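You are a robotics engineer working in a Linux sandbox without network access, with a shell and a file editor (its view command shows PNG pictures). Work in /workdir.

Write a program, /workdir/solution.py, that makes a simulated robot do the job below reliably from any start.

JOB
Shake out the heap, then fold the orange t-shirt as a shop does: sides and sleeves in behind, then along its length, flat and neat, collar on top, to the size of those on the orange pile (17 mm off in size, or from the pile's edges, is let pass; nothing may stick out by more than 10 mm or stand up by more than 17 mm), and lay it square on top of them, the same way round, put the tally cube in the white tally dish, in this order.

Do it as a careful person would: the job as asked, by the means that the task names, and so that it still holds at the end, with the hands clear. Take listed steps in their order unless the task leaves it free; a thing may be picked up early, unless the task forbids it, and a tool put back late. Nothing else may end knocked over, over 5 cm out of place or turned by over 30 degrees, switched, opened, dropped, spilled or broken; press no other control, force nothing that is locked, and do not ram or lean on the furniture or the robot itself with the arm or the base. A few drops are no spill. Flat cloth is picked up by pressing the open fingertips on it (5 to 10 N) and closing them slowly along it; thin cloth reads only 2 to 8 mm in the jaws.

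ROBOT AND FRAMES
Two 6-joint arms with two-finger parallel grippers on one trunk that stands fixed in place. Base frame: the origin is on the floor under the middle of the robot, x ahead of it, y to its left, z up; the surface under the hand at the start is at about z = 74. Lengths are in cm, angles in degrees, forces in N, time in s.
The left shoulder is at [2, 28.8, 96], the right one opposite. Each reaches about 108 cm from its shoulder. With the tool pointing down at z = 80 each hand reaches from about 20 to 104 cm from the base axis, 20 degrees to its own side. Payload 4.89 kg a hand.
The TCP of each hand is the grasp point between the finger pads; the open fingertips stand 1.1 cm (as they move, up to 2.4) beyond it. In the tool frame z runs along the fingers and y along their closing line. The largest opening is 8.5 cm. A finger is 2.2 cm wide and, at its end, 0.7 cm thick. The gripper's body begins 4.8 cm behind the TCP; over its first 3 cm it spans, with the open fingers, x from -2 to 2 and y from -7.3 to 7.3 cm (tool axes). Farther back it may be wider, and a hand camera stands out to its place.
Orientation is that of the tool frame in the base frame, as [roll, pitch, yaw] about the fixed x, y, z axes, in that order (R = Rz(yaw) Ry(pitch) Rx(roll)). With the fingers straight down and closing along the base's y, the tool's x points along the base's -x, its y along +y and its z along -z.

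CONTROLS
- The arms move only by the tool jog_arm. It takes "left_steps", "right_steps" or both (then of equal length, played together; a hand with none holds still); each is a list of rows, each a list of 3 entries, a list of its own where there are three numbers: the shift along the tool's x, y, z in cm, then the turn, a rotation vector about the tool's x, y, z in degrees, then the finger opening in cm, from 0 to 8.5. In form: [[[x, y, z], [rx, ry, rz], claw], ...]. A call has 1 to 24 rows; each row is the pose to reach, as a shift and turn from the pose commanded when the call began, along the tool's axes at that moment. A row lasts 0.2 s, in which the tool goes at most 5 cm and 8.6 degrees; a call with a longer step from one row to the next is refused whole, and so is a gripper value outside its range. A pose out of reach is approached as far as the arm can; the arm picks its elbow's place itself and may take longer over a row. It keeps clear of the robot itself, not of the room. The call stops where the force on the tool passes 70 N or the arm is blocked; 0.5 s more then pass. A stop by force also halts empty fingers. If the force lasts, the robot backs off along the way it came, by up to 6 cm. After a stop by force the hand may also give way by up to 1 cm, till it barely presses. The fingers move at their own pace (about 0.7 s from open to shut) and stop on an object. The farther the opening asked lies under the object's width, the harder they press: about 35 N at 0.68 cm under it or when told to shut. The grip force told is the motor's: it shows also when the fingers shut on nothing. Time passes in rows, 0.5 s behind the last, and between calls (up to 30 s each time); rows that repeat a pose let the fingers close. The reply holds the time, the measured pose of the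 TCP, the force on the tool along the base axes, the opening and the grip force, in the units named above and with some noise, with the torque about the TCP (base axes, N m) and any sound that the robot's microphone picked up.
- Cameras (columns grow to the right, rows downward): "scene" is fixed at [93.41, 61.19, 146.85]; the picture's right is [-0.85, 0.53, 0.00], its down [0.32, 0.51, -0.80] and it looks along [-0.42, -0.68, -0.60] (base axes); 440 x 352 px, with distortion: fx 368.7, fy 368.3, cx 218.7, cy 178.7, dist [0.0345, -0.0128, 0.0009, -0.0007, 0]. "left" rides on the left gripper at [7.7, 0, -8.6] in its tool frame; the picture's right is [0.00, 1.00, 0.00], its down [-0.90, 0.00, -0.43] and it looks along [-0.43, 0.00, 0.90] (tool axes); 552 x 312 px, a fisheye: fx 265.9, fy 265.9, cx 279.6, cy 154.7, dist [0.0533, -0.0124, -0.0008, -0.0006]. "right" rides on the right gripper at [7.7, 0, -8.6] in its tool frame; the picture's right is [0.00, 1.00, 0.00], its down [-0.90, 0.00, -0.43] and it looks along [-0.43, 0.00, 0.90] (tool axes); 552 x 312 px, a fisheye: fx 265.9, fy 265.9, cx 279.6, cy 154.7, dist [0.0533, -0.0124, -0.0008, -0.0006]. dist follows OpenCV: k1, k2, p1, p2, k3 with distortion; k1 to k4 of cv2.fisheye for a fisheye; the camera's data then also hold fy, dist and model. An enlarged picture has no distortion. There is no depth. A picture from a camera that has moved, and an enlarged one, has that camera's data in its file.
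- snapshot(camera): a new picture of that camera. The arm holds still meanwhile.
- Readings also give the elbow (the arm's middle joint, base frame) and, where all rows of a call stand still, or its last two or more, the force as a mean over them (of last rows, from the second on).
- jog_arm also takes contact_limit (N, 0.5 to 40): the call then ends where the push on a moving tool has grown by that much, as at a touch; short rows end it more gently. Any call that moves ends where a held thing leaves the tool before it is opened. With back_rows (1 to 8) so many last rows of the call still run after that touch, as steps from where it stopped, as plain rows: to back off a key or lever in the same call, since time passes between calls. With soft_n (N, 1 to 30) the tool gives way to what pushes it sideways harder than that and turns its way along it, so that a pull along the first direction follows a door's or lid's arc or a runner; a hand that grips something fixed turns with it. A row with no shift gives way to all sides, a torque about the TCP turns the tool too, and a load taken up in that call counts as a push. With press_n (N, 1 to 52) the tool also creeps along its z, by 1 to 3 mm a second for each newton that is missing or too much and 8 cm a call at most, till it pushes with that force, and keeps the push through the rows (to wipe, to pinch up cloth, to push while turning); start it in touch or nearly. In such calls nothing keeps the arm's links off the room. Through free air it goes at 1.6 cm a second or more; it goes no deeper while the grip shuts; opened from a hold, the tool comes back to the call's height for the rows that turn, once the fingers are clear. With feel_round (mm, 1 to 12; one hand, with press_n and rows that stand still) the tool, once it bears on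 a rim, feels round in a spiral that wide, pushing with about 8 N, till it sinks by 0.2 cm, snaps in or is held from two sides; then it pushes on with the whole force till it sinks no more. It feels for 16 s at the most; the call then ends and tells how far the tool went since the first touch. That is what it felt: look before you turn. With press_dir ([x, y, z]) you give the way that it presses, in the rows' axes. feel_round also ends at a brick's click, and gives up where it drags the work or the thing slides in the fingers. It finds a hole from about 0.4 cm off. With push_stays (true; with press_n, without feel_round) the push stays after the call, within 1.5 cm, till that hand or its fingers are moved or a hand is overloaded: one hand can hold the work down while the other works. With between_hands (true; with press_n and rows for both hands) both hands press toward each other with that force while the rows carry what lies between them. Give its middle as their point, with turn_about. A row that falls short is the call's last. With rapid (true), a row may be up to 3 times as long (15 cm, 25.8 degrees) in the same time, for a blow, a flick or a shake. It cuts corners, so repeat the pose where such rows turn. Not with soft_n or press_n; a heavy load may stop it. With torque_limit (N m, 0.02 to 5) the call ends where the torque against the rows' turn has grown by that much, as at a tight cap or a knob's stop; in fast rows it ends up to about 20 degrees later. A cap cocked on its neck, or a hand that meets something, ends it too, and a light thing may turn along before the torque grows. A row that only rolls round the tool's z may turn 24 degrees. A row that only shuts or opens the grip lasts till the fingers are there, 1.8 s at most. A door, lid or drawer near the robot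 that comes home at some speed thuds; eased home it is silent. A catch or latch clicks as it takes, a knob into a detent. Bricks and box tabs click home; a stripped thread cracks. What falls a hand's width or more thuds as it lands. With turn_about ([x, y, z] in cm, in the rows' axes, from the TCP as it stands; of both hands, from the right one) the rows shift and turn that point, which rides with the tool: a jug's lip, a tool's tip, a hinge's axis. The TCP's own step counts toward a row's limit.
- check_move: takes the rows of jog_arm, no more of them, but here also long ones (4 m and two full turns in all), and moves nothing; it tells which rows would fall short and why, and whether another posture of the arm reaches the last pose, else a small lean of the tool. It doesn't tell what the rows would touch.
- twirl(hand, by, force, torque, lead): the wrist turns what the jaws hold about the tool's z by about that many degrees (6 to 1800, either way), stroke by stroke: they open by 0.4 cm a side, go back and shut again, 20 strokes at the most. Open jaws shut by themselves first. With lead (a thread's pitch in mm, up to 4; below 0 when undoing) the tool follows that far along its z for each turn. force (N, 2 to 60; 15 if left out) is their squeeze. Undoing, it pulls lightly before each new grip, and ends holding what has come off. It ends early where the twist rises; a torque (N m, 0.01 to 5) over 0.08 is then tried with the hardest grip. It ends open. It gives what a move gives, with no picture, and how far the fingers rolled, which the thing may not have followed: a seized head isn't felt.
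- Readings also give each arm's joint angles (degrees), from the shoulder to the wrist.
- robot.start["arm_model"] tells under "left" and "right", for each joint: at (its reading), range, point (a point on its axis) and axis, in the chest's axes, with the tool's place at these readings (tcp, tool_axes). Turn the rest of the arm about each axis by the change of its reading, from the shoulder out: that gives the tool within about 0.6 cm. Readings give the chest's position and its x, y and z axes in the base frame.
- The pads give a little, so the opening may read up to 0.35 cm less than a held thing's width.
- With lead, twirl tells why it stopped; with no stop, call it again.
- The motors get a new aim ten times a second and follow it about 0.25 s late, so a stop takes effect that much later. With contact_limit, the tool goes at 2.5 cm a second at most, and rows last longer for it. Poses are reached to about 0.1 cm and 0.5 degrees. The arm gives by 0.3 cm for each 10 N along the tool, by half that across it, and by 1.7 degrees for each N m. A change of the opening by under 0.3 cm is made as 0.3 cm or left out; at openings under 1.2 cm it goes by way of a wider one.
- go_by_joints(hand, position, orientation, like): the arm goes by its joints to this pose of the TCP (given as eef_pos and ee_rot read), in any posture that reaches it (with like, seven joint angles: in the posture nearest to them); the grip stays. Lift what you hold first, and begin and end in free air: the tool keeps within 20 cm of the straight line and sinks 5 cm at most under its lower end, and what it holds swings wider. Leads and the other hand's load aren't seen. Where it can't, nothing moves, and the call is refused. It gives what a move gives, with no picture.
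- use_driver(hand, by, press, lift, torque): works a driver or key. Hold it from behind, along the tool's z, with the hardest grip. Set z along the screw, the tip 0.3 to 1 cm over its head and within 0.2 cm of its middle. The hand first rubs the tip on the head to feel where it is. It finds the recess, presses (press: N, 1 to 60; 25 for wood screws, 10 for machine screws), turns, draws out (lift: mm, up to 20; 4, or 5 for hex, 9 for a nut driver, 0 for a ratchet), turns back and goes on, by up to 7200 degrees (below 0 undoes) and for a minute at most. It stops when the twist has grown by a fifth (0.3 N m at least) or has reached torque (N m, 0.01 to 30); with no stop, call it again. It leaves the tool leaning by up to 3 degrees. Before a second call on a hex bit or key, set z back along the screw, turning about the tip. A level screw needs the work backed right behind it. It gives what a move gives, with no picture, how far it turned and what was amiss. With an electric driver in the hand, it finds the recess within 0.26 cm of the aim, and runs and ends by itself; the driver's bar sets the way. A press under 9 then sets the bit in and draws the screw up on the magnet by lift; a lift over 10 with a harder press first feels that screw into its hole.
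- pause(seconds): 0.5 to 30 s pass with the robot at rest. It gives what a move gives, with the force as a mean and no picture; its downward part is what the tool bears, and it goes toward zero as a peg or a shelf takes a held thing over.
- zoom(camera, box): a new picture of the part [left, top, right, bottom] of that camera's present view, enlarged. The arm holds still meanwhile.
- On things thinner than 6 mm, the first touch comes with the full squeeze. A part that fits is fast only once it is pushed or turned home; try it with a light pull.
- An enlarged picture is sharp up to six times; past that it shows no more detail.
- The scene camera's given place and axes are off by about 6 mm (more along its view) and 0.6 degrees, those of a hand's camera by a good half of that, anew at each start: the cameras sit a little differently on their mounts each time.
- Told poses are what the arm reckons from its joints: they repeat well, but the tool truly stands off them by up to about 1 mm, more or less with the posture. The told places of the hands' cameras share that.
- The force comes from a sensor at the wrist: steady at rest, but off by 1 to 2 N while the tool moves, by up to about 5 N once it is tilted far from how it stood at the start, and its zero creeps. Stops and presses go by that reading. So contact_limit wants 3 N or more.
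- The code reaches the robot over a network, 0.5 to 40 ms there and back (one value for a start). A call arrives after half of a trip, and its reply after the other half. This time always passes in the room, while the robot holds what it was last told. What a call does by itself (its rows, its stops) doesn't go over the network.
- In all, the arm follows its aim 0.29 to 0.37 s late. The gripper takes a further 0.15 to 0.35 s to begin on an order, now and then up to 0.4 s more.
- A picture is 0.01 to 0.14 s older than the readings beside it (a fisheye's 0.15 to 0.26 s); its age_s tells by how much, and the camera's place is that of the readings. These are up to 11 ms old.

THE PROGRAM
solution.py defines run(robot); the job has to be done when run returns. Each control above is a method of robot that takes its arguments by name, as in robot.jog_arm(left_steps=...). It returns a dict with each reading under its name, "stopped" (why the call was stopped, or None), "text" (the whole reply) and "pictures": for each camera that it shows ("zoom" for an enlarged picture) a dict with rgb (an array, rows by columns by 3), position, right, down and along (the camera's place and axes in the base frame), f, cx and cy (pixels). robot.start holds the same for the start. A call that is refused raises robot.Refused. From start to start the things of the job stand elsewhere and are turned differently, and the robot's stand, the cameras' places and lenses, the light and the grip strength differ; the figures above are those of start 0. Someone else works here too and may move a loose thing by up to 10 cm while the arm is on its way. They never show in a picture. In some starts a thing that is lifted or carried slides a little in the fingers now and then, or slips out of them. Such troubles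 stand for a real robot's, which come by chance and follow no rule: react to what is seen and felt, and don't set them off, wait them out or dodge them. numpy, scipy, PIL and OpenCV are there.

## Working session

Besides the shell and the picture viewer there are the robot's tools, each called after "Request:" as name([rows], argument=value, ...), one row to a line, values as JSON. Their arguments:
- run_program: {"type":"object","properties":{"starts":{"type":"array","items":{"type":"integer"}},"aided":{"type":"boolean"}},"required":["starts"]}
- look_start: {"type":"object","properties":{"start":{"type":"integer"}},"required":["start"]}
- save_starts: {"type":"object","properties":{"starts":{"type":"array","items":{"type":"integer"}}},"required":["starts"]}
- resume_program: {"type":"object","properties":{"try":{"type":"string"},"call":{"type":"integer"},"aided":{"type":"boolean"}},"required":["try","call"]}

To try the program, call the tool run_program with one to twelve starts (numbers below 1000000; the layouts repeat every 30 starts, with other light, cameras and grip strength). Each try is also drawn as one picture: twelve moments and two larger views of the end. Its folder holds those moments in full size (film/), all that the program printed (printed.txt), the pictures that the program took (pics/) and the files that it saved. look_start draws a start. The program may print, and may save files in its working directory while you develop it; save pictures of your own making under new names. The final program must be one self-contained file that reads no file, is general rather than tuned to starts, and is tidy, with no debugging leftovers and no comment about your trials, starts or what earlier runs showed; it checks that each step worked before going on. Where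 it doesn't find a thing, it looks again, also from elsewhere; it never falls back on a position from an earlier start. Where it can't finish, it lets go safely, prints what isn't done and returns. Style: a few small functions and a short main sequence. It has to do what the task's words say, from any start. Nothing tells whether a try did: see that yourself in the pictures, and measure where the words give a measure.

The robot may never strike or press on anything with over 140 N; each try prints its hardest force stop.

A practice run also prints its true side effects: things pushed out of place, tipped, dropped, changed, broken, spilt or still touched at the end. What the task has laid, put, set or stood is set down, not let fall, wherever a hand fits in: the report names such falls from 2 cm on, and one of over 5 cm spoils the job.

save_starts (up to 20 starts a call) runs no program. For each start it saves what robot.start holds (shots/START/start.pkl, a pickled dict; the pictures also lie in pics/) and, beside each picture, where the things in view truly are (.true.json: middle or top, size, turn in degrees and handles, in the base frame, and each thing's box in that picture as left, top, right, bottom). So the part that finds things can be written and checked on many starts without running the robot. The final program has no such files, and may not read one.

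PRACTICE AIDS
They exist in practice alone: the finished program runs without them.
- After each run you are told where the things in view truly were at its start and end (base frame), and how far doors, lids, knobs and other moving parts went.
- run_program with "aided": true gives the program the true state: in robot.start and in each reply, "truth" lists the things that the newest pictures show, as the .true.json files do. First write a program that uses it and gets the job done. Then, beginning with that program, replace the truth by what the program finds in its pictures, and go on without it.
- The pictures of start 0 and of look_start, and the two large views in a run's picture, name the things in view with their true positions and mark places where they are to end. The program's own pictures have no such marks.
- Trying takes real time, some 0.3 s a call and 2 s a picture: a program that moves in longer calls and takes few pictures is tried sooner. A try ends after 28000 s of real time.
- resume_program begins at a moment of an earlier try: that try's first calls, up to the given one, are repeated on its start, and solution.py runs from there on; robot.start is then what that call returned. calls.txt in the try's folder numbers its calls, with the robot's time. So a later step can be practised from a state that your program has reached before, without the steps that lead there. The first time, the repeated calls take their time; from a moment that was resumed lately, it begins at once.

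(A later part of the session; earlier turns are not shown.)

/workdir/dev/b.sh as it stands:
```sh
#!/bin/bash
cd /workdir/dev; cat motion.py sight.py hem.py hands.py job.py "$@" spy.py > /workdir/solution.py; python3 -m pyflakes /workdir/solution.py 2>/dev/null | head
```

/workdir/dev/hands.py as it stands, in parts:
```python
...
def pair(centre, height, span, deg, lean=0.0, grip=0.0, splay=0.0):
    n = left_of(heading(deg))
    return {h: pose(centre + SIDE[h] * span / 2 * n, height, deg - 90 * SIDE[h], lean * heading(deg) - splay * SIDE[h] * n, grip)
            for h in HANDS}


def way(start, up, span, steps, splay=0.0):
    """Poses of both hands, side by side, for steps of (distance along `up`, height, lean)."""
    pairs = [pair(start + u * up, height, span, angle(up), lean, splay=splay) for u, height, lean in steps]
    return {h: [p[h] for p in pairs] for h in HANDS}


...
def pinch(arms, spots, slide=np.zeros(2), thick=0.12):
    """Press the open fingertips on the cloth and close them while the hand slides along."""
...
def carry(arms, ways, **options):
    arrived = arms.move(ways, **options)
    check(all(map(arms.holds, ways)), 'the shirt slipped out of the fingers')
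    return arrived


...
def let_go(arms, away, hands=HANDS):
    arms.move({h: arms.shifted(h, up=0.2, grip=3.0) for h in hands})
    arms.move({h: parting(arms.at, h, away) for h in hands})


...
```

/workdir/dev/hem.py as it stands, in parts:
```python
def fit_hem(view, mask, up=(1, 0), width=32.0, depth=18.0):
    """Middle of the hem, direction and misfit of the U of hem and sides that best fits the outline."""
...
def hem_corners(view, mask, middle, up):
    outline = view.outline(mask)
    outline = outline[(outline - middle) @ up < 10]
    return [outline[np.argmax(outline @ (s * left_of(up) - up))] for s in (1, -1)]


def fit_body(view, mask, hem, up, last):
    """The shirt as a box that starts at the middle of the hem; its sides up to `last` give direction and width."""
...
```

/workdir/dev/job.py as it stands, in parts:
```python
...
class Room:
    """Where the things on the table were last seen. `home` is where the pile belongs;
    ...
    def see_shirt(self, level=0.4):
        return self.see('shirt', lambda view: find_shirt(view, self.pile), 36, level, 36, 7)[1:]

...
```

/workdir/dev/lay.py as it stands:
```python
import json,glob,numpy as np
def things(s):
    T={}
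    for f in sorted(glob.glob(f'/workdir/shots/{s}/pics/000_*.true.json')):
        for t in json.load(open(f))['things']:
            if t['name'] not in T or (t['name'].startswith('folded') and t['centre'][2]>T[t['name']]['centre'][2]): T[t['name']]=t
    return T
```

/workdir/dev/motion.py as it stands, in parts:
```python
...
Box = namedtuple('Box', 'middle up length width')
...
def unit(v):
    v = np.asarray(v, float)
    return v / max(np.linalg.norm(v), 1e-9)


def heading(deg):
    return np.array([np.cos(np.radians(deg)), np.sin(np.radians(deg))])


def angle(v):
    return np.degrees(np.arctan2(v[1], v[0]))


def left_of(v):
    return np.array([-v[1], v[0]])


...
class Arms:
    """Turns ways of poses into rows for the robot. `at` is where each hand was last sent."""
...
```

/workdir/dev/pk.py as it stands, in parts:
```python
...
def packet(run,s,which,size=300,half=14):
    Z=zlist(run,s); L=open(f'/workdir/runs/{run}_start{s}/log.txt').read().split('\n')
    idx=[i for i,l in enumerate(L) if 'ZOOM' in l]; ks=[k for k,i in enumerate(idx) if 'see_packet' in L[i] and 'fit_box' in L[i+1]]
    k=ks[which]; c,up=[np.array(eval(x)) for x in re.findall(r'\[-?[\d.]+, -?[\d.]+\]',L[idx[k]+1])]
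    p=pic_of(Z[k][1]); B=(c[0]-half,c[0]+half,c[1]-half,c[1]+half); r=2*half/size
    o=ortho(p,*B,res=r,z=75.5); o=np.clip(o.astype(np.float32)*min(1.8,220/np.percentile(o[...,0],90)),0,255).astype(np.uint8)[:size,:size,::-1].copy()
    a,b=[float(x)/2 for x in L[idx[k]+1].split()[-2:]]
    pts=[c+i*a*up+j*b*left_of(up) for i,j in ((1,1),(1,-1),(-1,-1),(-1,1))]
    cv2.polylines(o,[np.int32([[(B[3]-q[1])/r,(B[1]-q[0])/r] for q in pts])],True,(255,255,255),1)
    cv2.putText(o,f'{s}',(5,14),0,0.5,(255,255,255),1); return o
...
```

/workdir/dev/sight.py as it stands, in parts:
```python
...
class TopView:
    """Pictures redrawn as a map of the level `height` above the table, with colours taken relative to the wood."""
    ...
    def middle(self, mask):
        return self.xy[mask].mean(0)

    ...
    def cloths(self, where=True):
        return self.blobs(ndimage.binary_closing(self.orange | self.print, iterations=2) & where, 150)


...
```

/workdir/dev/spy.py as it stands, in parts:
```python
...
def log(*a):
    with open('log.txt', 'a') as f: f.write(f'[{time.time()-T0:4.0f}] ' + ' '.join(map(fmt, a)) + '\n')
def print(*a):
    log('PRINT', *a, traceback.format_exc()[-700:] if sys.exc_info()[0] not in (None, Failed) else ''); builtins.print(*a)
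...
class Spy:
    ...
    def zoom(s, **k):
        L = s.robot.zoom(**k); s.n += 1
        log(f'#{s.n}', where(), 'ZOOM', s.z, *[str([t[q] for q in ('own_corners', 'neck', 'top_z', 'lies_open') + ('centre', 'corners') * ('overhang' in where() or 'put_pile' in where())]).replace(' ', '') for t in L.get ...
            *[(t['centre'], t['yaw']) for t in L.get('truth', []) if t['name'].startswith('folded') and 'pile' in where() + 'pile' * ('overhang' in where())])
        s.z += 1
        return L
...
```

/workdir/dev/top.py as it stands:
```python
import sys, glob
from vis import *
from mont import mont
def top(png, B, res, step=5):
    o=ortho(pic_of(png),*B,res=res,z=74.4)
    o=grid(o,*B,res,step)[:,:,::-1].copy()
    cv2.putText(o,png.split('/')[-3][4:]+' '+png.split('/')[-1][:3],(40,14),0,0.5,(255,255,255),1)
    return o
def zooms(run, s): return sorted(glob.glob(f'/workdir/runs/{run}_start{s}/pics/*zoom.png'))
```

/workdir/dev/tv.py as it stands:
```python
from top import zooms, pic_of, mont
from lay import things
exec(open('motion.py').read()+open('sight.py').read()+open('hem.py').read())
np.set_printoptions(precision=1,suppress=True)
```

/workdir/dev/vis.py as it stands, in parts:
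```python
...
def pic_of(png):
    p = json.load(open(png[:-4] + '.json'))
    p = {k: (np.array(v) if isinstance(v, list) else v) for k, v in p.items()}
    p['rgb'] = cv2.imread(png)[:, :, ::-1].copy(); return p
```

View /workdir/m.png

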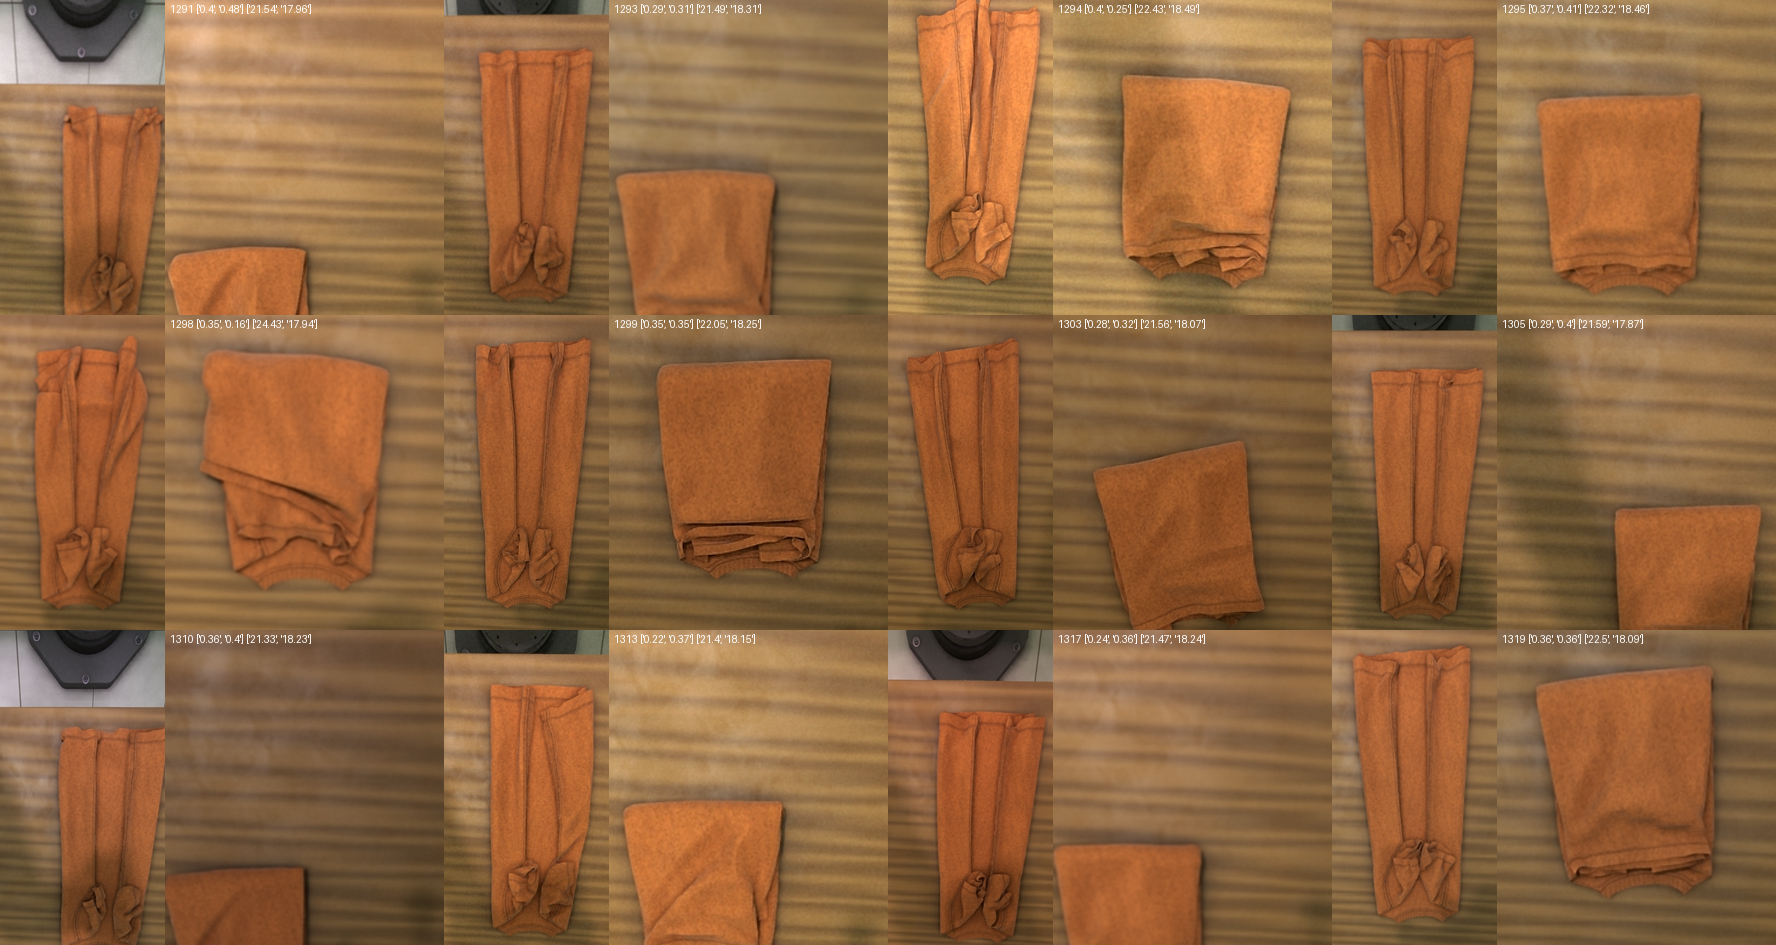

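```bash
cd /workdir; cat > /tmp/w2.py <<'E'
import re,glob,numpy as np
rows=[]
for f in sorted(glob.glob('runs/0[23]*_start*/log.txt')):
    L=open(f).read().split('\n')
    sp=[i for i,l in enumerate(L) if 'spread/see_shirt ZOOM' in l]
    pk=[i for i,l in enumerate(L) if 'see_packet' in l and 'ZOOM' in l and 'fit_box' in L[i+1]]
    if not sp or not pk: continue
    sp=[i for i in sp if i<pk[0]]
    if len(sp)<2: continue
    out=[]
    for i in sp:
        m=re.search(r'ZOOM \d+ (\[\S*\])',L[i])
        if not m: break
        own=eval(m.group(1))[0]; out.append(round(float(np.linalg.norm(np.subtract(own[0],own[1])[:2])),1))
    else:
        lf=[l for l in L[sp[-2]:sp[-1]] if 'lay_flat/carry' in l]
        if not lf: continue
        P=[eval(x) for x in re.findall(r' [lr] (\[[^\]]*\])',lf[-1])]
        span=round(float(np.linalg.norm(np.subtract(P[0],P[1])[:2])),1)
        w=re.findall(r' w([\d.]+)',lf[-1])
        body=L[sp[-1]+2].split()[-2:]
        fl=[re.findall(r' w([\d.]+)',l) for l in L[:pk[0]] if 'fold_length/carry' in l]
        pile=[L[i+1].split()[-2] for i,l in enumerate(L) if 'get_ready/see_pile ZOOM' in l]
        d=round(float(L[pk[0]+1].split()[-2])-float(pile[0]),1) if pile else None
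        rows.append((out[-1],f[5:-8],out,'span',span,w,'body',body,'fl',fl[-1],'pk',L[pk[0]+1].split()[-2:],d))
for r in sorted(rows,key=lambda r:r[0]): print(*r[1:])
E
python3 /tmp/w2.py | tr -d "'" 
```

```text
020_start13 [31.1, 29.0, 26.7] span 24.0 [0.27, 0.32] body [38.5, 30.74] fl [0.68, 0.24] pk [23.06, 18.39] None
020_start18 [29.3, 27.7, 26.7] span 26.4 [0.38, 0.26] body [41.21, 32.44] fl [0.38, 0.32] pk [22.84, 18.59] None
035_start1298 [27.8, 27.3] span 26.1 [0.24, 0.24] body [42.97, 31.67] fl [0.35, 0.16] pk [24.43, 17.94] 3.4
020_start19 [31.4, 29.3, 27.4] span 25.5 [0.29, 0.2] body [39.3, 32.65] fl [0.4, 0.44] pk [22.88, 18.84] None
033_start1268 [30.8, 29.2] span 26.9 [0.32, 0.23] body [42.49, 31.66] fl [0.52, 0.32] pk [22.17, 17.63] 1.2
020_start27 [31.4, 30.1, 29.7] span 26.8 [0.29, 0.26] body [43.47, 33.0] fl [0.29, 0.38] pk [23.63, 18.6] None
031_start1220 [29.1, 30.2] span 27.8 [0.26, 0.32] body [44.41, 32.27] fl [0.29, 0.35] pk [21.7, 19.5] 0.2
032_start1236 [31.6, 30.8] span 27.7 [0.25, 0.25] body [43.47, 32.26] fl [0.36, 0.45] pk [22.21, 18.02] 0.8
035_start1291 [31.0, 30.8] span 27.8 [0.24, 0.28] body [43.03, 32.4] fl [0.4, 0.48] pk [21.54, 17.96] -0.0
035_start1317 [30.8, 30.9] span 27.9 [0.24, 0.28] body [43.89, 32.41] fl [0.24, 0.36] pk [21.47, 18.24] 0.1
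020_start26 [31.5, 31.4, 31.0] span 29.0 [0.35, 0.4] body [39.74, 32.56] fl [0.56, 0.72] pk [21.46, 16.86] None
031_start1205 [31.5, 31.0] span 27.5 [0.25, 0.32] body [43.94, 32.11] fl [0.36, 0.36] pk [22.04, 17.11] 0.6
032_start1237 [31.3, 31.0] span 28.0 [0.29, 0.25] body [43.63, 32.55] fl [0.32, 0.47] pk [22.51, 17.8] 1.1
035_start1303 [30.8, 31.0] span 27.3 [0.23, 0.28] body [44.04, 32.62] fl [0.28, 0.32] pk [21.56, 18.07] 0.2
021_start15 [30.8, 31.1] span 27.4 [0.28, 0.31] body [44.13, 32.25] fl [0.28, 0.31] pk [21.56, 18.73] None
021_start17 [30.3, 31.1] span 29.2 [0.15, 0.15] body [44.1, 32.41] fl [0.32, 0.32] pk [22.08, 18.25] None
032_start1247 [30.8, 31.1] span 28.3 [0.29, 0.25] body [43.24, 31.8] fl [0.47, 0.36] pk [22.25, 18.44] 0.6
033_start1282 [31.3, 31.1] span 28.6 [0.36, 0.27] body [43.52, 32.85] fl [0.32, 0.44] pk [22.4, 17.83] 0.8
020_start6 [31.7, 31.4, 31.2] span 28.6 [0.23, 0.23] body [44.1, 32.41] fl [0.23, 0.4] pk [22.82, 17.57] None
032_start1273 [31.3, 31.2] span 27.9 [0.29, 0.24] body [44.32, 32.23] fl [0.53, 0.31] pk [21.85, 17.65] 0.5
033_start1261 [31.3, 31.2] span 28.3 [0.28, 0.28] body [44.03, 32.73] fl [0.32, 0.36] pk [21.9, 17.91] 0.4
033_start1264 [31.8, 31.2] span 28.8 [0.31, 0.24] body [44.24, 32.72] fl [0.41, 0.31] pk [22.35, 18.02] 0.9
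033_start1266 [31.6, 31.2] span 28.3 [0.24, 0.33] body [44.15, 32.59] fl [0.36, 0.48] pk [21.94, 18.32] 0.5
033_start1278 [31.6, 31.2] span 28.0 [0.27, 0.32] body [42.61, 32.55] fl [0.36, 0.44] pk [21.93, 18.46] 0.4
035_start1299 [30.9, 31.2] span 27.8 [0.24, 0.29] body [43.82, 32.71] fl [0.35, 0.35] pk [22.05, 18.25] 0.6
020_start5 [31.0, 30.8, 31.3] span 27.8 [0.31, 0.36] body [43.06, 32.87] fl [0.36, 0.45] pk [22.5, 17.85] None
021_start10 [30.2, 31.3] span 27.0 [0.32, 0.35] body [43.39, 32.1] fl [0.29, 0.32] pk [20.99, 18.17] None
021_start16 [31.4, 31.3] span 28.1 [0.32, 0.32] body [42.57, 32.41] fl [0.52, 0.43] pk [21.62, 18.03] None
021_start26 [31.0, 31.3] span 27.5 [0.29, 0.35] body [42.72, 31.96] fl [0.61, 0.61] pk [21.26, 16.88] None
021_start3 [30.8, 31.3] span 27.4 [0.32, 0.36] body [42.58, 31.81] fl [0.53, 0.4] pk [21.36, 17.5] None
031_start1208 [31.8, 31.3] span 28.3 [0.24, 0.27] body [43.31, 32.11] fl [0.32, 0.32] pk [23.1, 17.7] 2.0
033_start1287 [31.9, 31.3] span 28.9 [0.33, 0.33] body [43.17, 32.42] fl [0.33, 0.33] pk [21.86, 18.57] 0.3
035_start1310 [31.7, 31.3] span 28.8 [0.28, 0.28] body [43.24, 33.0] fl [0.36, 0.4] pk [21.33, 18.23] -0.1
020_start22 [31.5, 31.6, 31.4] span 29.5 [0.29, 0.29] body [43.02, 33.04] fl [0.23, 0.52] pk [21.86, 17.85] None
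021_start13 [31.0, 31.4] span 28.4 [0.15, 0.15] body [43.64, 32.97] fl [0.15, 0.27] pk [22.61, 17.53] None
021_start21 [31.0, 31.4] span 28.1 [0.25, 0.2] body [44.8, 33.02] fl [0.28, 0.53] pk [21.63, 18.17] None
031_start1206 [31.4, 31.4] span 27.8 [0.29, 0.29] body [43.6, 32.26] fl [0.48, 0.36] pk [22.09, 18.21] 0.6
031_start1218 [31.7, 31.4] span 27.9 [0.23, 0.29] body [44.39, 32.71] fl [0.32, 0.35] pk [22.11, 17.9] 0.6
031_start1228 [31.4, 31.4] span 27.9 [0.24, 0.31] body [43.15, 32.25] fl [0.31, 0.61] pk [22.64, 18.43] 1.1
031_start1229 [31.7, 31.4] span 27.9 [0.28, 0.36] body [43.01, 32.49] fl [0.43, 0.48] pk [21.87, 17.44] 0.4
032_start1258 [31.3, 31.4] span 28.2 [0.3, 0.22] body [44.11, 32.4] fl [0.48, 0.37] pk [22.34, 17.24] 0.9
032_start1259 [31.6, 31.4] span 28.4 [0.24, 0.32] body [43.25, 32.3] fl [0.44, 0.52] pk [22.38, 17.56] 0.9
033_start1273 [30.9, 31.4] span 27.9 [0.29, 0.17] body [43.52, 32.64] fl [0.55, 0.31] pk [21.65, 17.38] 0.3
035_start1295 [31.1, 31.4] span 27.7 [0.22, 0.3] body [43.73, 32.26] fl [0.37, 0.41] pk [22.32, 18.46] 0.8
031_start1226 [31.5, 31.5] span 28.5 [0.2, 0.23] body [44.53, 33.01] fl [0.43, 0.35] pk [22.87, 18.7] 1.3
032_start1230 [31.9, 31.5] span 28.8 [0.24, 0.28] body [43.49, 32.55] fl [0.38, 0.45] pk [21.76, 18.41] 0.3
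032_start1250 [31.4, 31.5] span 28.4 [0.28, 0.32] body [43.31, 32.56] fl [0.55, 0.53] pk [21.58, 18.09] 0.1
033_start1262 [31.6, 31.5] span 28.6 [0.33, 0.33] body [43.14, 32.55] fl [0.44, 0.44] pk [21.95, 18.22] 0.5
035_start1319 [31.5, 31.5] span 28.0 [0.24, 0.28] body [42.98, 32.25] fl [0.36, 0.36] pk [22.5, 18.09] 1.0
020_start8 [31.7, 31.1, 31.6] span 29.2 [0.32, 0.32] body [43.08, 32.61] fl [0.44, 0.44] pk [21.78, 17.24] None
021_start28 [32.0, 31.6] span 29.2 [0.16, 0.19] body [44.64, 32.72] fl [0.35, 0.32] pk [21.92, 17.3] None
033_start1260 [31.4, 31.6] span 28.4 [0.2, 0.32] body [44.4, 32.72] fl [0.24, 0.43] pk [21.91, 18.44] 0.4
035_start1313 [31.9, 31.6] span 28.4 [0.22, 0.33] body [43.35, 32.56] fl [0.22, 0.37] pk [21.4, 18.15] -0.1
031_start1217 [31.2, 31.7] span 28.0 [0.24, 0.35] body [42.11, 31.99] fl [0.51, 0.19] pk [22.62, 17.92] 1.0
032_start1238 [31.6, 31.7] span 28.1 [0.29, 0.32] body [42.92, 32.25] fl [0.43, 0.43] pk [21.51, 17.23] 0.4
032_start1243 [31.5, 31.7] span 28.5 [0.16, 0.2] body [43.79, 32.72] fl [0.43, 0.39] pk [21.93, 17.65] 0.6
033_start1280 [31.5, 31.7] span 28.5 [0.25, 0.21] body [44.33, 33.0] fl [0.36, 0.32] pk [21.24, 18.32] -0.3
033_start1286 [31.4, 31.7] span 28.9 [0.23, 0.3] body [44.26, 33.03] fl [0.3, 0.46] pk [21.99, 18.48] 0.4
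035_start1293 [30.9, 31.7] span 27.4 [0.24, 0.29] body [43.82, 32.4] fl [0.29, 0.31] pk [21.49, 18.31] -0.1
035_start1294 [31.4, 31.7] span 28.0 [0.29, 0.29] body [43.47, 32.7] fl [0.4, 0.25] pk [22.43, 18.49] 1.1
032_start1235 [31.6, 31.8] span 28.1 [0.24, 0.32] body [42.67, 32.56] fl [0.43, 0.48] pk [21.94, 17.96] 0.4
035_start1305 [31.6, 31.8] span 28.9 [0.24, 0.29] body [44.56, 33.15] fl [0.29, 0.4] pk [21.59, 17.87] 0.1
021_start23 [31.6, 31.9] span 28.6 [0.21, 0.33] body [43.64, 32.86] fl [0.39, 0.45] pk [21.89, 17.64] None
021_start9 [31.7, 31.9] span 28.2 [0.24, 0.33] body [43.97, 32.56] fl [0.39, 0.36] pk [21.66, 17.71] None
031_start1200 [31.8, 31.9] span 28.4 [0.25, 0.31] body [43.99, 33.17] fl [0.4, 0.31] pk [22.2, 18.34] 0.8
031_start1213 [31.3, 31.1, 31.9, 31.9] span 29.1 [0.32, 0.32] body [43.22, 32.56] fl [0.44, 0.36] pk [22.73, 17.45] 1.3
021_start24 [31.5, 32.0] span 28.2 [0.27, 0.34] body [43.41, 32.56] fl [0.49, 0.34] pk [21.36, 17.97] None
032_start1256 [31.1, 32.0] span 28.4 [0.23, 0.29] body [44.43, 33.0] fl [0.23, 0.48] pk [22.66, 18.75] 1.0
020_start2 [31.5, 31.7, 32.1] span 27.9 [0.35, 0.39] body [42.26, 32.31] fl [0.62, 0.47] pk [21.57, 17.44] None
031_start1207 [31.0, 32.2] span 28.2 [0.29, 0.24] body [43.92, 32.25] fl [0.53, 0.33] pk [22.09, 17.45] 0.6
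```

```bash
cd /workdir/dev; cat sh2.py | head -40; python3 - <<'E'
from PIL import Image, ImageEnhance
import glob,re
ims=[]
for d in ('035_start1298','033_start1268','035_start1303'):
    L=open(f'/workdir/runs/{d}/log.txt').read().split('\n'); fs=sorted(glob.glob(f'/workdir/runs/{d}/pics/*zoom.png'))
    ks=[int(re.search(r'ZOOM (\d+)',l).group(1)) for l in L if 'spread/see_shirt ZOOM' in l][:2]
    k0=[int(re.search(r'ZOOM (\d+)',l).group(1)) for l in L if 'heap_ends/see_shirt ZOOM' in l and int(re.search(r'ZOOM (\d+)',l).group(1))<ks[0]][-1]
    for k in [k0]+ks: ims.append(ImageEnhance.Contrast(Image.open(fs[k]).crop((80,60,470,490))).enhance(1.6).resize((585,645)))
m=Image.new('RGB',(585*3,645*3))
for i,im in enumerate(ims): m.paste(im,(585*(i%3),645*(i//3)))
m.thumbnail((1500,1700)); m.save('/workdir/m.png')
E
```

```text
exec(open('tv.py').read())
from vis import ortho,grid
import re,sys
def zlist(run,s):
    L=open(f'/workdir/runs/{run}_start{s}/log.txt').read().split('\n'); zs=zooms(run,s); out=[]
    for l in L:
        m=re.search(r'#\d+ (\S*) ZOOM (\d+)',l)
        if m: out.append((m.group(1),zs[int(m.group(2))]))
    return out
def tile(f,half,z,size=300,label=''):
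    p=pic_of(f); c=p['position'][:2].copy()
    v=TopView([p],c,34,z-74,0.4); ms=v.cloths()
    if ms: m=min(ms,key=lambda m:np.linalg.norm(v.middle(m)-c)); o=v.outline(m); c=(o.max(0)+o.min(0))/2
    B=(c[0]-half,c[0]+half,c[1]-half,c[1]+half); r=2*half/size
    o=ortho(p,*B,res=r,z=z); o=np.clip(o.astype(np.float32)*min(1.8,200/np.percentile(o[...,0],90)),0,255).astype(np.uint8)
    o=grid(o,*B,r,5)[:size,:size,::-1].copy(); cv2.putText(o,label,(30,14),0,0.5,(255,255,255),1); return o
def sheet(run,starts,pat,half=26,z=74.4,size=280,cols=6,pick=slice(None)):
    ims=[]
    for s in starts:
        for k,(w,f) in enumerate([x for x in zlist(run,s) if re.search(pat,x[0])][pick]): ims.append(tile(f,half,z,size,f'{s} {k}'))
    mont(ims,'/workdir/m.png',cols)
```

View /workdir/m.png

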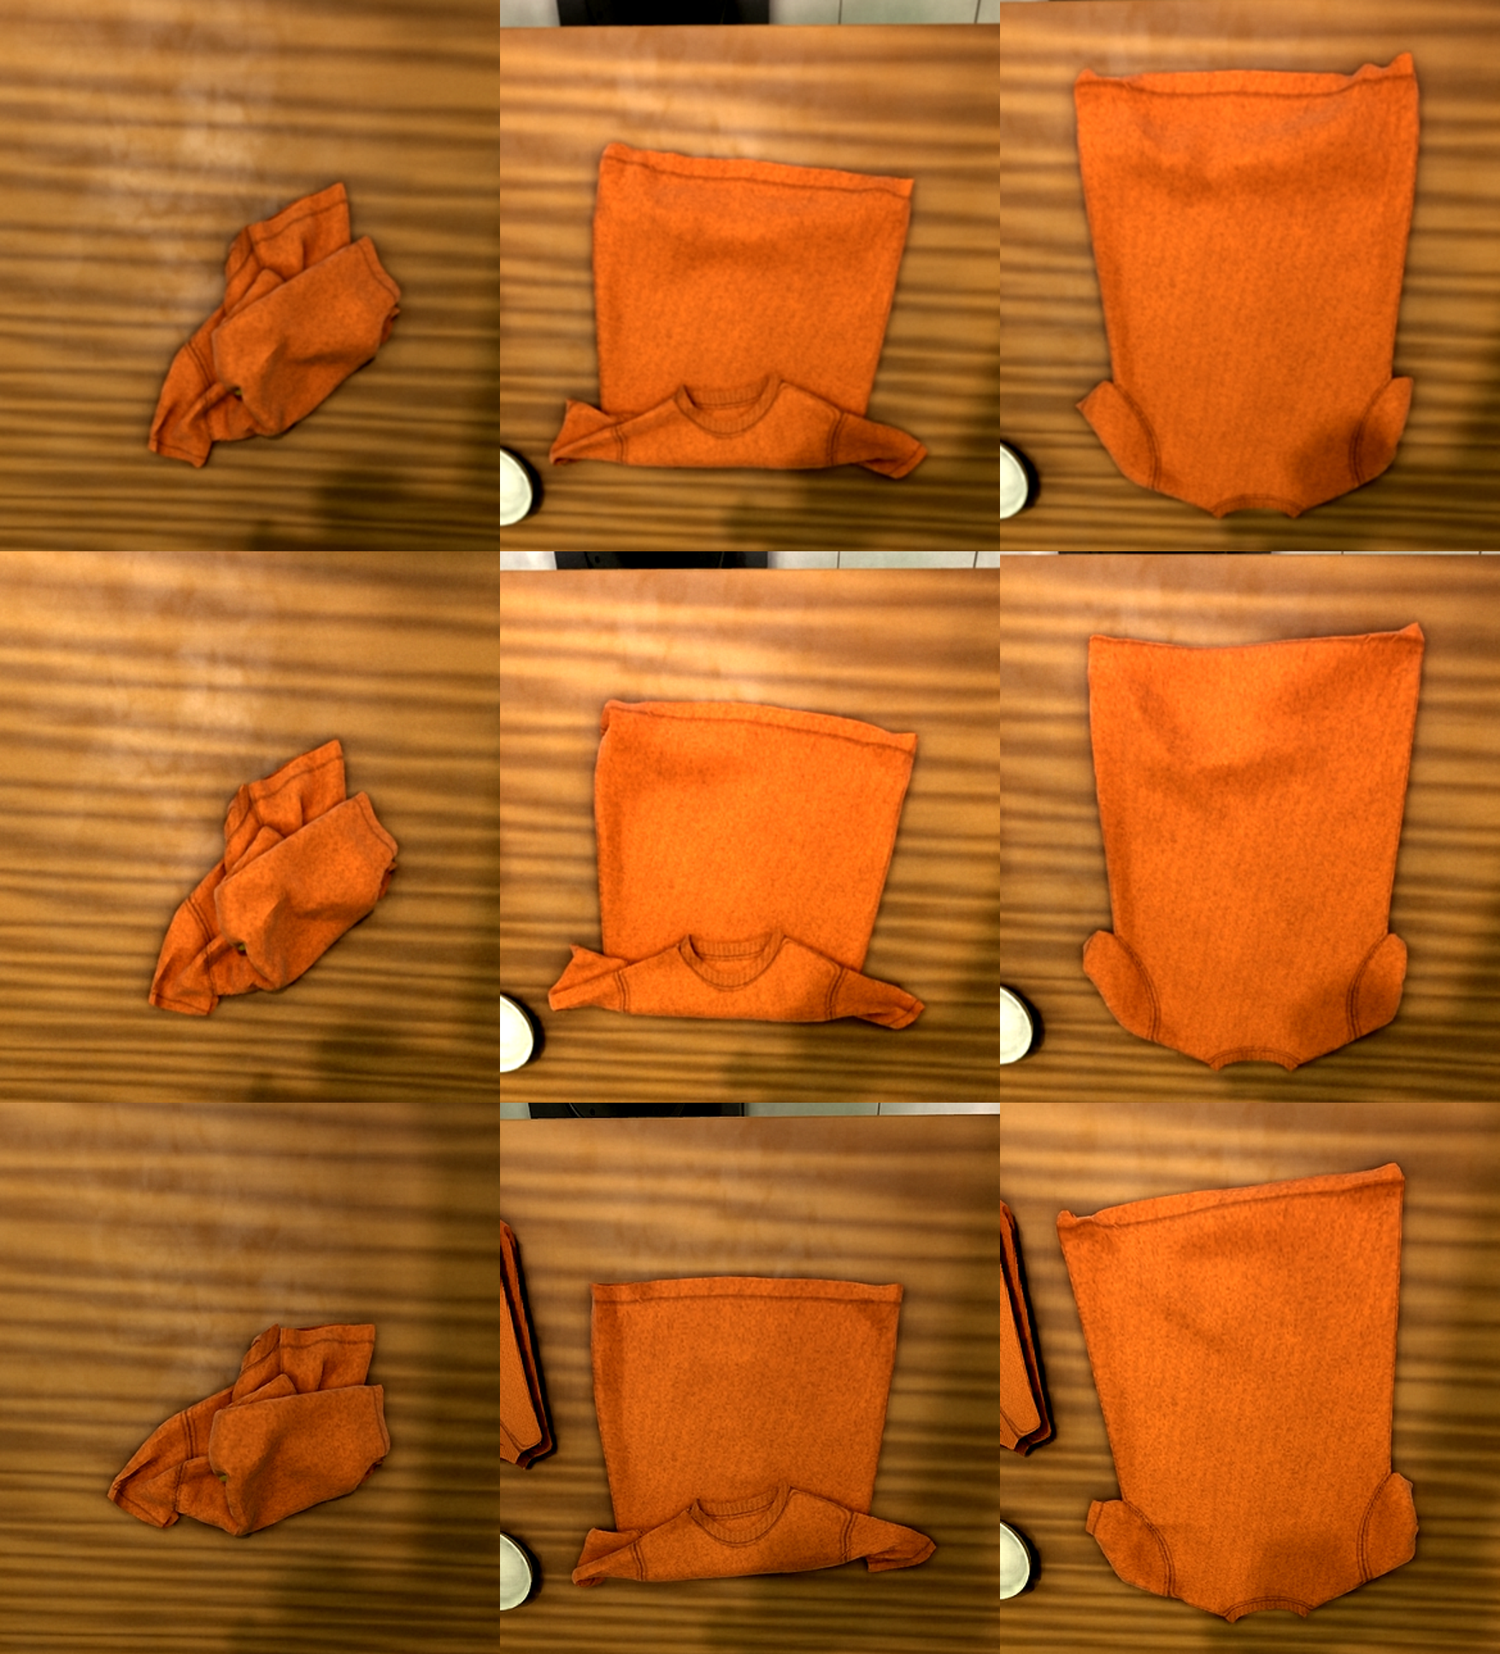

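```bash
cd /workdir/dev; cat > exp.py <<'E'


def lay_flat(arms, room, view, shirt):
    hem, up, misfit = fit_hem(view, shirt, room.up)
    left, right = hem_corners(view, shirt, hem, up)
    up, span = -left_of(unit(left - right)), np.linalg.norm(left - right) - 3.2
    pinch(arms, pair((left + right) / 2 + 0.5 * up, 0, span, angle(up), grip=3.5), 1.7 * up)
    hang = lambda span, *steps: way(room.spot, room.up, span, steps)
    room.places['shirt'] = room.spot + 22 * room.up
    carry(arms, hang(span + 0.2, (13, 12, 0)), speed=4)
    span = 28.8
    carry(arms, hang(span, *4 * [(47, 45, 45)]), speed=4)
    carry(arms, hang(span, (47, 42, 45), (33, 35, 35), (5.5, 3, 25), (2.5, 1.2, 25)), speed=4)
    let_go(arms, -room.up)


def run(robot):
    arms = Arms(robot); room = Room(arms)
    arms.camera_error['left'] = np.array([-0.33, -0.02, 1.03])
    room.pile = Box(np.array([54.31, -19.74]), unit([1, -0.1]), 21.02, 17.18)
    room.spot, room.up = np.array([42.1, 18.7]), heading(0)
    room.places['shirt'] = np.array([63.0, 18.7])
    for _ in range(2):
        view, shirt = room.see_shirt()
        hem, up, _ = fit_hem(view, shirt, room.up); fit_body(view, shirt, hem, up, 22)
        log('HEMW', np.linalg.norm(np.subtract(*hem_corners(view, shirt, hem, up))))
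        lay_flat(arms, room, view, shirt)
    view, shirt = room.see_shirt()
    hem, up, _ = fit_hem(view, shirt, room.up); fit_body(view, shirt, hem, up, 22)
    log('HEMW', np.linalg.norm(np.subtract(*hem_corners(view, shirt, hem, up))))
E
./b.sh exp.py
```

```text
(no output)
```

Request:
resume_program(try="035_start1298", call=51, aided=true)

```text
start 1298: the program ran to its end; ended at 167 s after 22 calls; force stops 0; side effects: child tee pile was pushed out of place; picture: runs/037_start1298/film.png
truly, at the start (base frame, cm): orange t-shirt middle [67.3, 43.8, 77.2], its own corners (two of the hem, then the upper outer ends) [[75.1, 45.5, 74.1], [68.1, 43.6, 74.1], [61.0, 52.9, 74.1], [73.9, 37.1, 74.1]], the middle of its top edge [58.7, 44.8, 74.5], 21% lying open; tally cube middle [53.9, 70.8, 75.2], turned 94.0 degrees; white tally dish top [80.0, -14.7, 74.3], turned -29.0 degrees; folded orange t-shirt middle [56.6, 1.0, 77.1], turned -97.0 degrees; folded orange t-shirt middle [57.6, 0.6, 75.0], turned -99.0 degrees; white tally dish middle [80.0, -14.7, 75.7], turned -29.0 degrees
truly, at the end (base frame, cm): orange t-shirt middle [65.0, 18.8, 74.5], its own corners (two of the hem, then the upper outer ends) [[42.7, 4.6, 74.2], [43.7, 34.1, 75.3], [73.9, 33.6, 74.1], [71.6, 3.7, 74.1]], the middle of its top edge [84.8, 18.4, 74.2], 91% lying open; tally cube middle [53.9, 70.8, 75.2], turned 94.0 degrees; white tally dish top [80.0, -14.7, 74.3], turned -29.0 degrees; folded orange t-shirt middle [54.5, -19.7, 77.1], turned -97.0 degrees; folded orange t-shirt middle [55.4, -20.6, 75.0], turned -100.0 degrees; white tally dish middle [80.0, -14.7, 75.7], turned -29.0 degrees
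```

```bash
cd /workdir/runs/037_start1298; cut -c1-230 log.txt; python3 - <<'E'
from PIL import Image, ImageEnhance
import glob
ims=[ImageEnhance.Contrast(Image.open(f).crop((80,60,470,490))).enhance(1.6).resize((500,551)) for f in sorted(glob.glob('pics/*zoom.png'))[-3:]]
m=Image.new('RGB',(1500,551))
for i,im in enumerate(ims): m.paste(im,(500*i,0))
m.save('/workdir/m.png')
E
```

```text
[ 388] #1 see_shirt t 117.8 l [70.7, 18.7, 36.1, 0.1, -0.0, 0.2] F[-0.9, 0.5, -0.5] w8.53 r [50.7, -19.3, 25.0, 45.0, -0.1, -0.2] F[0.2, 0.0, -0.5] w3.97 
[ 389] #2 see_shirt ZOOM 0 [[[47.3,6.2,74.2],[49.8,33.9,74.2],[76.1,40.0,74.4],[76.5,-5.8,74.7]],[68.9,16.1,74.6],77.4,0.7]
[ 390]   = fit_hem [48.04, 18.77] [1.0, -0.09] 0.4
[ 390]   = fit_body [48.09, 19.19] [0.99, -0.12] 31.06 31.82
[ 390] HEMW 28.93
[ 390]   = fit_hem [48.04, 18.77] [1.0, -0.09] 0.4
[ 393] #3 lay_flat/pinch t 121.6 l [50.1, 32.6, 2.5, -95.8, 0.0, -0.0] F[-1.1, 0.4, 0.6] w3.51 r [47.5, 7.0, 2.6, 84.6, 0.0, 0.2] F[0.5, 0.1, 0.6] w3.48 
[ 397] #4 lay_flat/pinch t 122.7 l [50.2, 32.6, 0.2, -95.7, 0.3, -0.0] F[-1.0, -0.3, 7.4] w3.56 r [47.6, 7.0, 0.2, 84.6, 0.2, 0.3] F[-0.5, 0.5, 3.4] w3.48 
[ 412] #5 lay_flat/pinch t 124.5 l [51.8, 32.4, 0.3, -95.7, 0.0, 0.2] F[-3.0, 0.7, 10.6] w0.24 r [49.2, 6.8, 0.3, 84.6, 0.0, 0.2] F[-1.3, -1.3, 7.3] w0.24 
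[ 422] #6 lay_flat/carry t 125.9 l [55.2, 31.7, 11.9, -90.3, -0.0, 0.0] F[-0.6, 0.7, -0.1] w0.24 r [55.1, 5.8, 12.1, 90.1, -0.2, 0.2] F[0.4, -0.2, -0.9] w0.24 
[ 457] #7 lay_flat/carry t 129.5 l [89.1, 33.0, 45.0, -90.2, 44.9, -0.2] F[-1.8, -2.9, 1.1] w0.24 r [89.1, 4.3, 44.9, 90.1, 44.8, 0.2] F[-0.5, 1.0, -1.4] w0.24 
[ 500] #8 lay_flat/carry t 133.6 l [44.7, 33.1, 1.1, -90.0, 25.3, -0.0] F[-0.9, -1.9, 0.9] w0.24 r [44.7, 4.4, 1.1, 90.1, 25.2, 0.2] F[0.0, 1.1, 0.1] w0.24 
[ 514] #9 lay_flat/let_go t 135.0 l [44.8, 33.1, 1.3, -90.0, 25.3, -0.0] F[-1.4, -0.4, 1.5] w3.05 r [44.7, 4.3, 1.3, 90.1, 25.2, 0.1] F[-0.2, -0.2, -1.0] w3.05 
[ 523] #10 lay_flat/let_go t 137.1 l [40.8, 36.7, 8.3, -90.0, 14.7, 1.7] F[-0.8, 0.2, 1.0] w3.05 r [40.8, 0.8, 8.3, 90.1, 25.2, 0.1] F[-0.8, -0.5, -0.5] w3.05 
[ 530] #11 see_shirt t 142.3 l [71.9, 18.7, 35.9, -0.1, 0.0, 0.1] F[-0.9, 0.8, 0.1] w8.53 r [51.9, -19.3, 25.0, 44.9, 0.1, 0.1] F[0.3, 0.1, -0.1] w4.05 
[ 531] #12 see_shirt ZOOM 1 [[[43.9,3.5,74.2],[44.0,32.6,75.0],[74.1,32.7,74.1],[72.9,2.9,74.1]],[85.3,19.2,74.2],77.3,0.89]
[ 531]   = fit_hem [43.28, 17.96] [1.0, 0.05] 0.24
[ 531]   = fit_body [43.32, 18.12] [1.0, 0.03] 43.45 31.59
[ 531] HEMW 30.76
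[ 531]   = fit_hem [43.28, 17.96] [1.0, 0.05] 0.24
[ 537] #13 lay_flat/pinch t 146.7 l [43.8, 31.4, 2.5, -88.5, 0.1, 0.0] F[-1.0, 0.0, 0.1] w3.48 r [44.3, 3.9, 2.4, 91.5, -0.1, -0.0] F[0.1, 0.0, 0.2] w3.51 
[ 545] #14 lay_flat/pinch t 147.7 l [43.8, 31.4, 0.2, -88.5, 0.3, 0.0] F[-1.4, 0.5, 7.9] w3.51 r [44.4, 3.9, 0.2, 91.5, 0.2, 0.0] F[-0.5, -1.4, 7.2] w3.56 
[ 572] #15 lay_flat/pinch t 149.5 l [45.5, 31.4, 0.3, -88.5, 0.5, 0.0] F[-1.7, 0.6, 3.3] w0.24 r [46.0, 4.0, 0.3, 91.5, -0.0, -0.0] F[-2.7, -0.5, 7.4] w0.27 
[ 592] #16 lay_flat/carry t 151.1 l [55.0, 32.5, 12.0, -89.9, 0.2, -0.3] F[-0.9, 0.2, 0.1] w0.24 r [55.0, 4.8, 11.9, 90.2, -0.1, -0.0] F[0.3, 0.0, -0.4] w0.27 
[ 625] #17 lay_flat/carry t 154.8 l [88.9, 33.1, 45.1, -89.8, 44.9, 0.1] F[-2.5, -2.4, 0.8] w0.24 r [89.0, 4.4, 44.9, 90.1, 45.0, -0.2] F[-0.5, 0.4, -1.6] w0.24 
[ 665] #18 lay_flat/carry t 158.8 l [44.8, 33.2, 1.0, -90.2, 25.6, -0.2] F[-1.2, -1.4, 1.6] w0.24 r [44.6, 4.3, 1.3, 90.1, 25.1, 0.2] F[0.0, 0.4, -0.6] w0.27 
[ 677] #19 lay_flat/let_go t 160.3 l [44.8, 33.2, 1.2, -90.2, 25.1, 0.0] F[-1.1, -0.1, 1.2] w3.05 r [44.6, 4.3, 1.4, 90.1, 25.1, 0.2] F[-0.4, 0.3, -0.8] w2.97 
[ 687] #20 lay_flat/let_go t 161.5 l [40.8, 36.7, 8.2, -90.1, 14.9, 1.4] F[-1.3, -0.1, 0.0] w3.05 r [40.5, 0.8, 8.4, 90.1, 25.2, 0.4] F[-0.1, 0.1, -0.9] w2.97 
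[ 694] #21 see_shirt t 166.7 l [71.8, 18.7, 36.0, 0.0, 0.5, 0.2] F[-0.4, 1.1, -0.2] w8.53 r [51.8, -19.4, 25.1, 45.2, -0.1, 0.2] F[-0.1, 0.0, -0.3] w4.08 
[ 696] #22 see_shirt ZOOM 2 [[[42.7,4.6,74.2],[43.7,34.1,75.3],[73.9,33.6,74.1],[71.6,3.7,74.1]],[84.8,18.4,74.2],76.8,0.91]
[ 697]   = fit_hem [42.9, 19.44] [1.0, -0.03] 0.2
[ 697]   = fit_body [42.97, 19.24] [1.0, -0.02] 43.1 31.86
[ 697] HEMW 31.84
```

View /workdir/m.png

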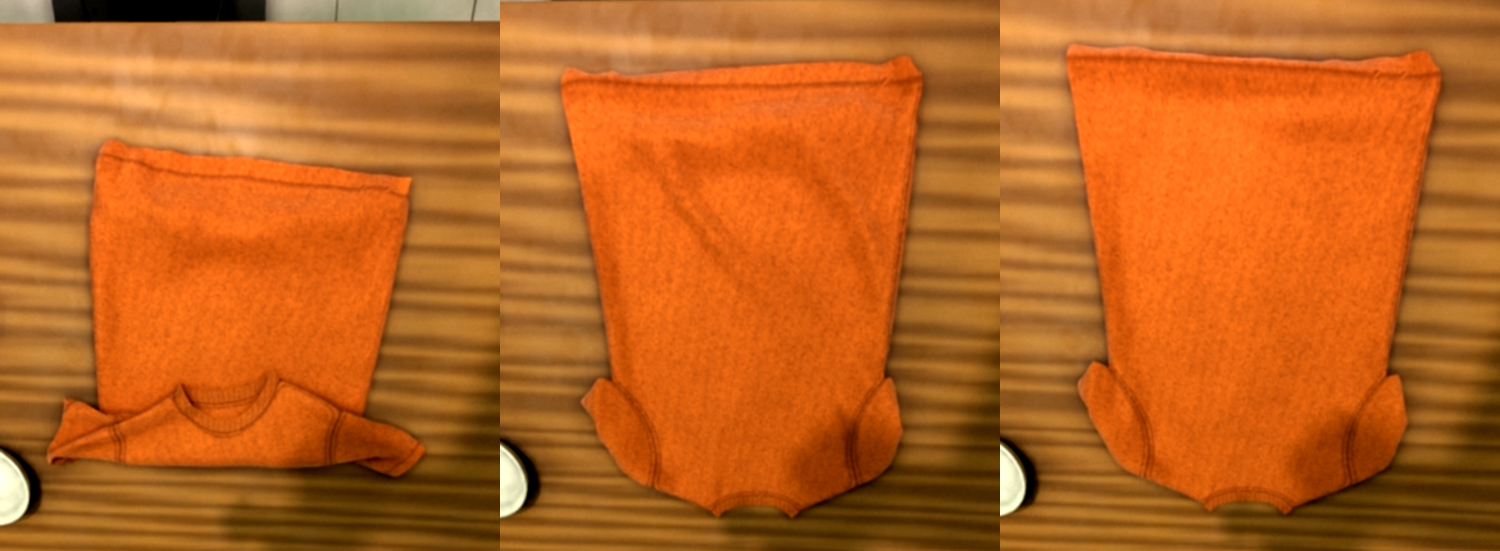

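```bash
cd /workdir/dev; cat tv.py | head -30; cat > /tmp/hw.py <<'E'
exec(open('tv.py').read())
import re,glob
from multiprocessing import Pool
def one(d):
    L=open(d+'/log.txt').read().split('\n'); fs=sorted(glob.glob(d+'/pics/*zoom.png')); out=[]
    pk=[i for i,l in enumerate(L) if 'see_packet' in l and 'ZOOM' in l]
    if not pk: return None
    ce=[eval(l.split('camera_error')[1].split(None,1)[1]) for l in L if 'camera_error' in l]
    for i,l in enumerate(L[:pk[0]]):
        if 'spread/see_shirt ZOOM' in l and 'fit_hem' in L[i+1]:
            k=int(re.search(r'ZOOM (\d+)',l).group(1)); p=pic_of(fs[k]); c,up=[np.array(eval(x)) for x in re.findall(r'\[-?[\d.]+, -?[\d.]+\]',L[i+1])]
            if ce: p['position']=p['position']-np.array(ce[0 if ' l [' in L[i-1] and p['position'][1]>0 else 1])
            v=TopView([p],c+20*up,36,0.4); m=min(v.cloths(),key=lambda m:np.linalg.norm(v.middle(m)-c-20*up))
            hem,up,_=fit_hem(v,m,up); b=fit_body(v,m,hem,up,22)
            out.append((round(float(np.linalg.norm(np.subtract(*hem_corners(v,m,hem,up)))),1),round(float(b.width),1)))
    return out[-1][0],d[-13:],out
with Pool(8) as P: R=[r for r in P.map(one,sorted(glob.glob('/workdir/runs/03[1235]_start*'))) if r]
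for r in sorted(R): print(*r[1:])
E
python3 /tmp/hw.py
```

```text
from top import zooms, pic_of, mont
from lay import things
exec(open('motion.py').read()+open('sight.py').read()+open('hem.py').read())
np.set_printoptions(precision=1,suppress=True)Traceback (most recent call last):
  File "/tmp/hw.py", line 1, in <module>
    exec(open('tv.py').read())
    ~~~~^^^^^^^^^^^^^^^^^^^^^^
  File "<string>", line 1, in <module>
ModuleNotFoundError: No module named 'top'
```

```bash
cd /workdir/dev; PYTHONPATH=. python3 /tmp/hw.py
```

```text
Traceback (most recent call last):
  File "/tmp/hw.py", line 1, in <module>
    exec(open('tv.py').read())
    ~~~~^^^^^^^^^^^^^^^^^^^^^^
  File "<string>", line 1, in <module>
  File "/workdir/dev/top.py", line 2, in <module>
    from vis import *
  File "/workdir/dev/vis.py", line 1, in <module>
    import numpy as np, cv2, pickle, json
ModuleNotFoundError: No module named 'cv2'
```

```bash
cd /workdir/dev; cp /tmp/hw.py hw.py; python3 hw.py
```

```text
035_start1298 [(28.9, 31.8), (29.0, 31.8)]
033_start1268 [(29.8, 31.7), (29.4, 31.7)]
031_start1205 [(30.9, 31.9), (30.9, 32.1)]
032_start1236 [(31.0, 31.9), (30.9, 32.3)]
032_start1247 [(31.2, 31.1), (30.9, 31.8)]
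031_start1229 [(31.1, 31.7), (31.0, 32.5)]
032_start1238 [(30.9, 31.9), (31.2, 32.3)]
033_start1261 [(31.2, 32.3), (31.2, 32.6)]
033_start1278 [(31.2, 32.0), (31.2, 32.4)]
035_start1295 [(30.8, 31.7), (31.2, 32.3)]
035_start1317 [(30.9, 31.7), (31.2, 32.6)]
031_start1208 [(31.7, 31.5), (31.4, 32.1)]
032_start1258 [(31.2, 32.0), (31.4, 32.4)]
035_start1291 [(31.0, 32.0), (31.4, 32.4)]
031_start1207 [(30.7, 31.9), (31.5, 32.3)]
031_start1218 [(31.2, 32.1), (31.5, 32.4)]
031_start1220 [(30.7, 32.0), (31.5, 32.3)]
032_start1230 [(31.7, 32.3), (31.5, 32.6)]
032_start1237 [(30.9, 32.0), (31.5, 32.6)]
035_start1294 [(31.2, 32.3), (31.5, 32.7)]
032_start1273 [(31.1, 32.3), (31.6, 32.2)]
035_start1303 [(30.9, 32.4), (31.6, 32.6)]
035_start1319 [(30.9, 31.7), (31.6, 32.3)]
031_start1206 [(30.7, 31.9), (31.7, 32.3)]
031_start1217 [(30.8, 31.4), (31.7, 32.0)]
032_start1235 [(31.0, 32.0), (31.7, 32.6)]
033_start1282 [(31.6, 32.7), (31.7, 32.9)]
033_start1287 [(31.4, 32.2), (31.7, 32.6)]
035_start1293 [(30.5, 32.1), (31.7, 32.4)]
035_start1299 [(30.8, 32.2), (31.7, 32.7)]
031_start1228 [(30.8, 31.8), (31.8, 32.3)]
032_start1259 [(31.1, 31.8), (31.8, 32.3)]
033_start1264 [(31.8, 32.6), (31.8, 32.7)]
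035_start1313 [(31.2, 32.1), (31.8, 32.6)]
031_start1213 [(31.3, 32.6), (31.5, 32.9), (31.9, 31.9), (32.0, 32.4)]
032_start1256 [(31.0, 32.4), (32.0, 33.0)]
033_start1262 [(31.5, 32.3), (32.0, 32.4)]
033_start1273 [(31.1, 32.3), (32.0, 32.6)]
033_start1286 [(31.9, 32.5), (32.0, 33.0)]
032_start1243 [(31.6, 32.7), (32.1, 32.7)]
033_start1280 [(31.7, 32.6), (32.1, 32.9)]
035_start1305 [(31.6, 32.4), (32.1, 33.2)]
031_start1200 [(31.7, 32.6), (32.3, 33.2)]
032_start1250 [(31.3, 32.2), (32.3, 32.6)]
033_start1260 [(31.5, 32.4), (32.3, 32.7)]
033_start1266 [(31.2, 32.0), (32.3, 32.6)]
035_start1310 [(31.8, 32.6), (32.3, 33.0)]
031_start1226 [(31.4, 32.6), (32.4, 33.0)]
```

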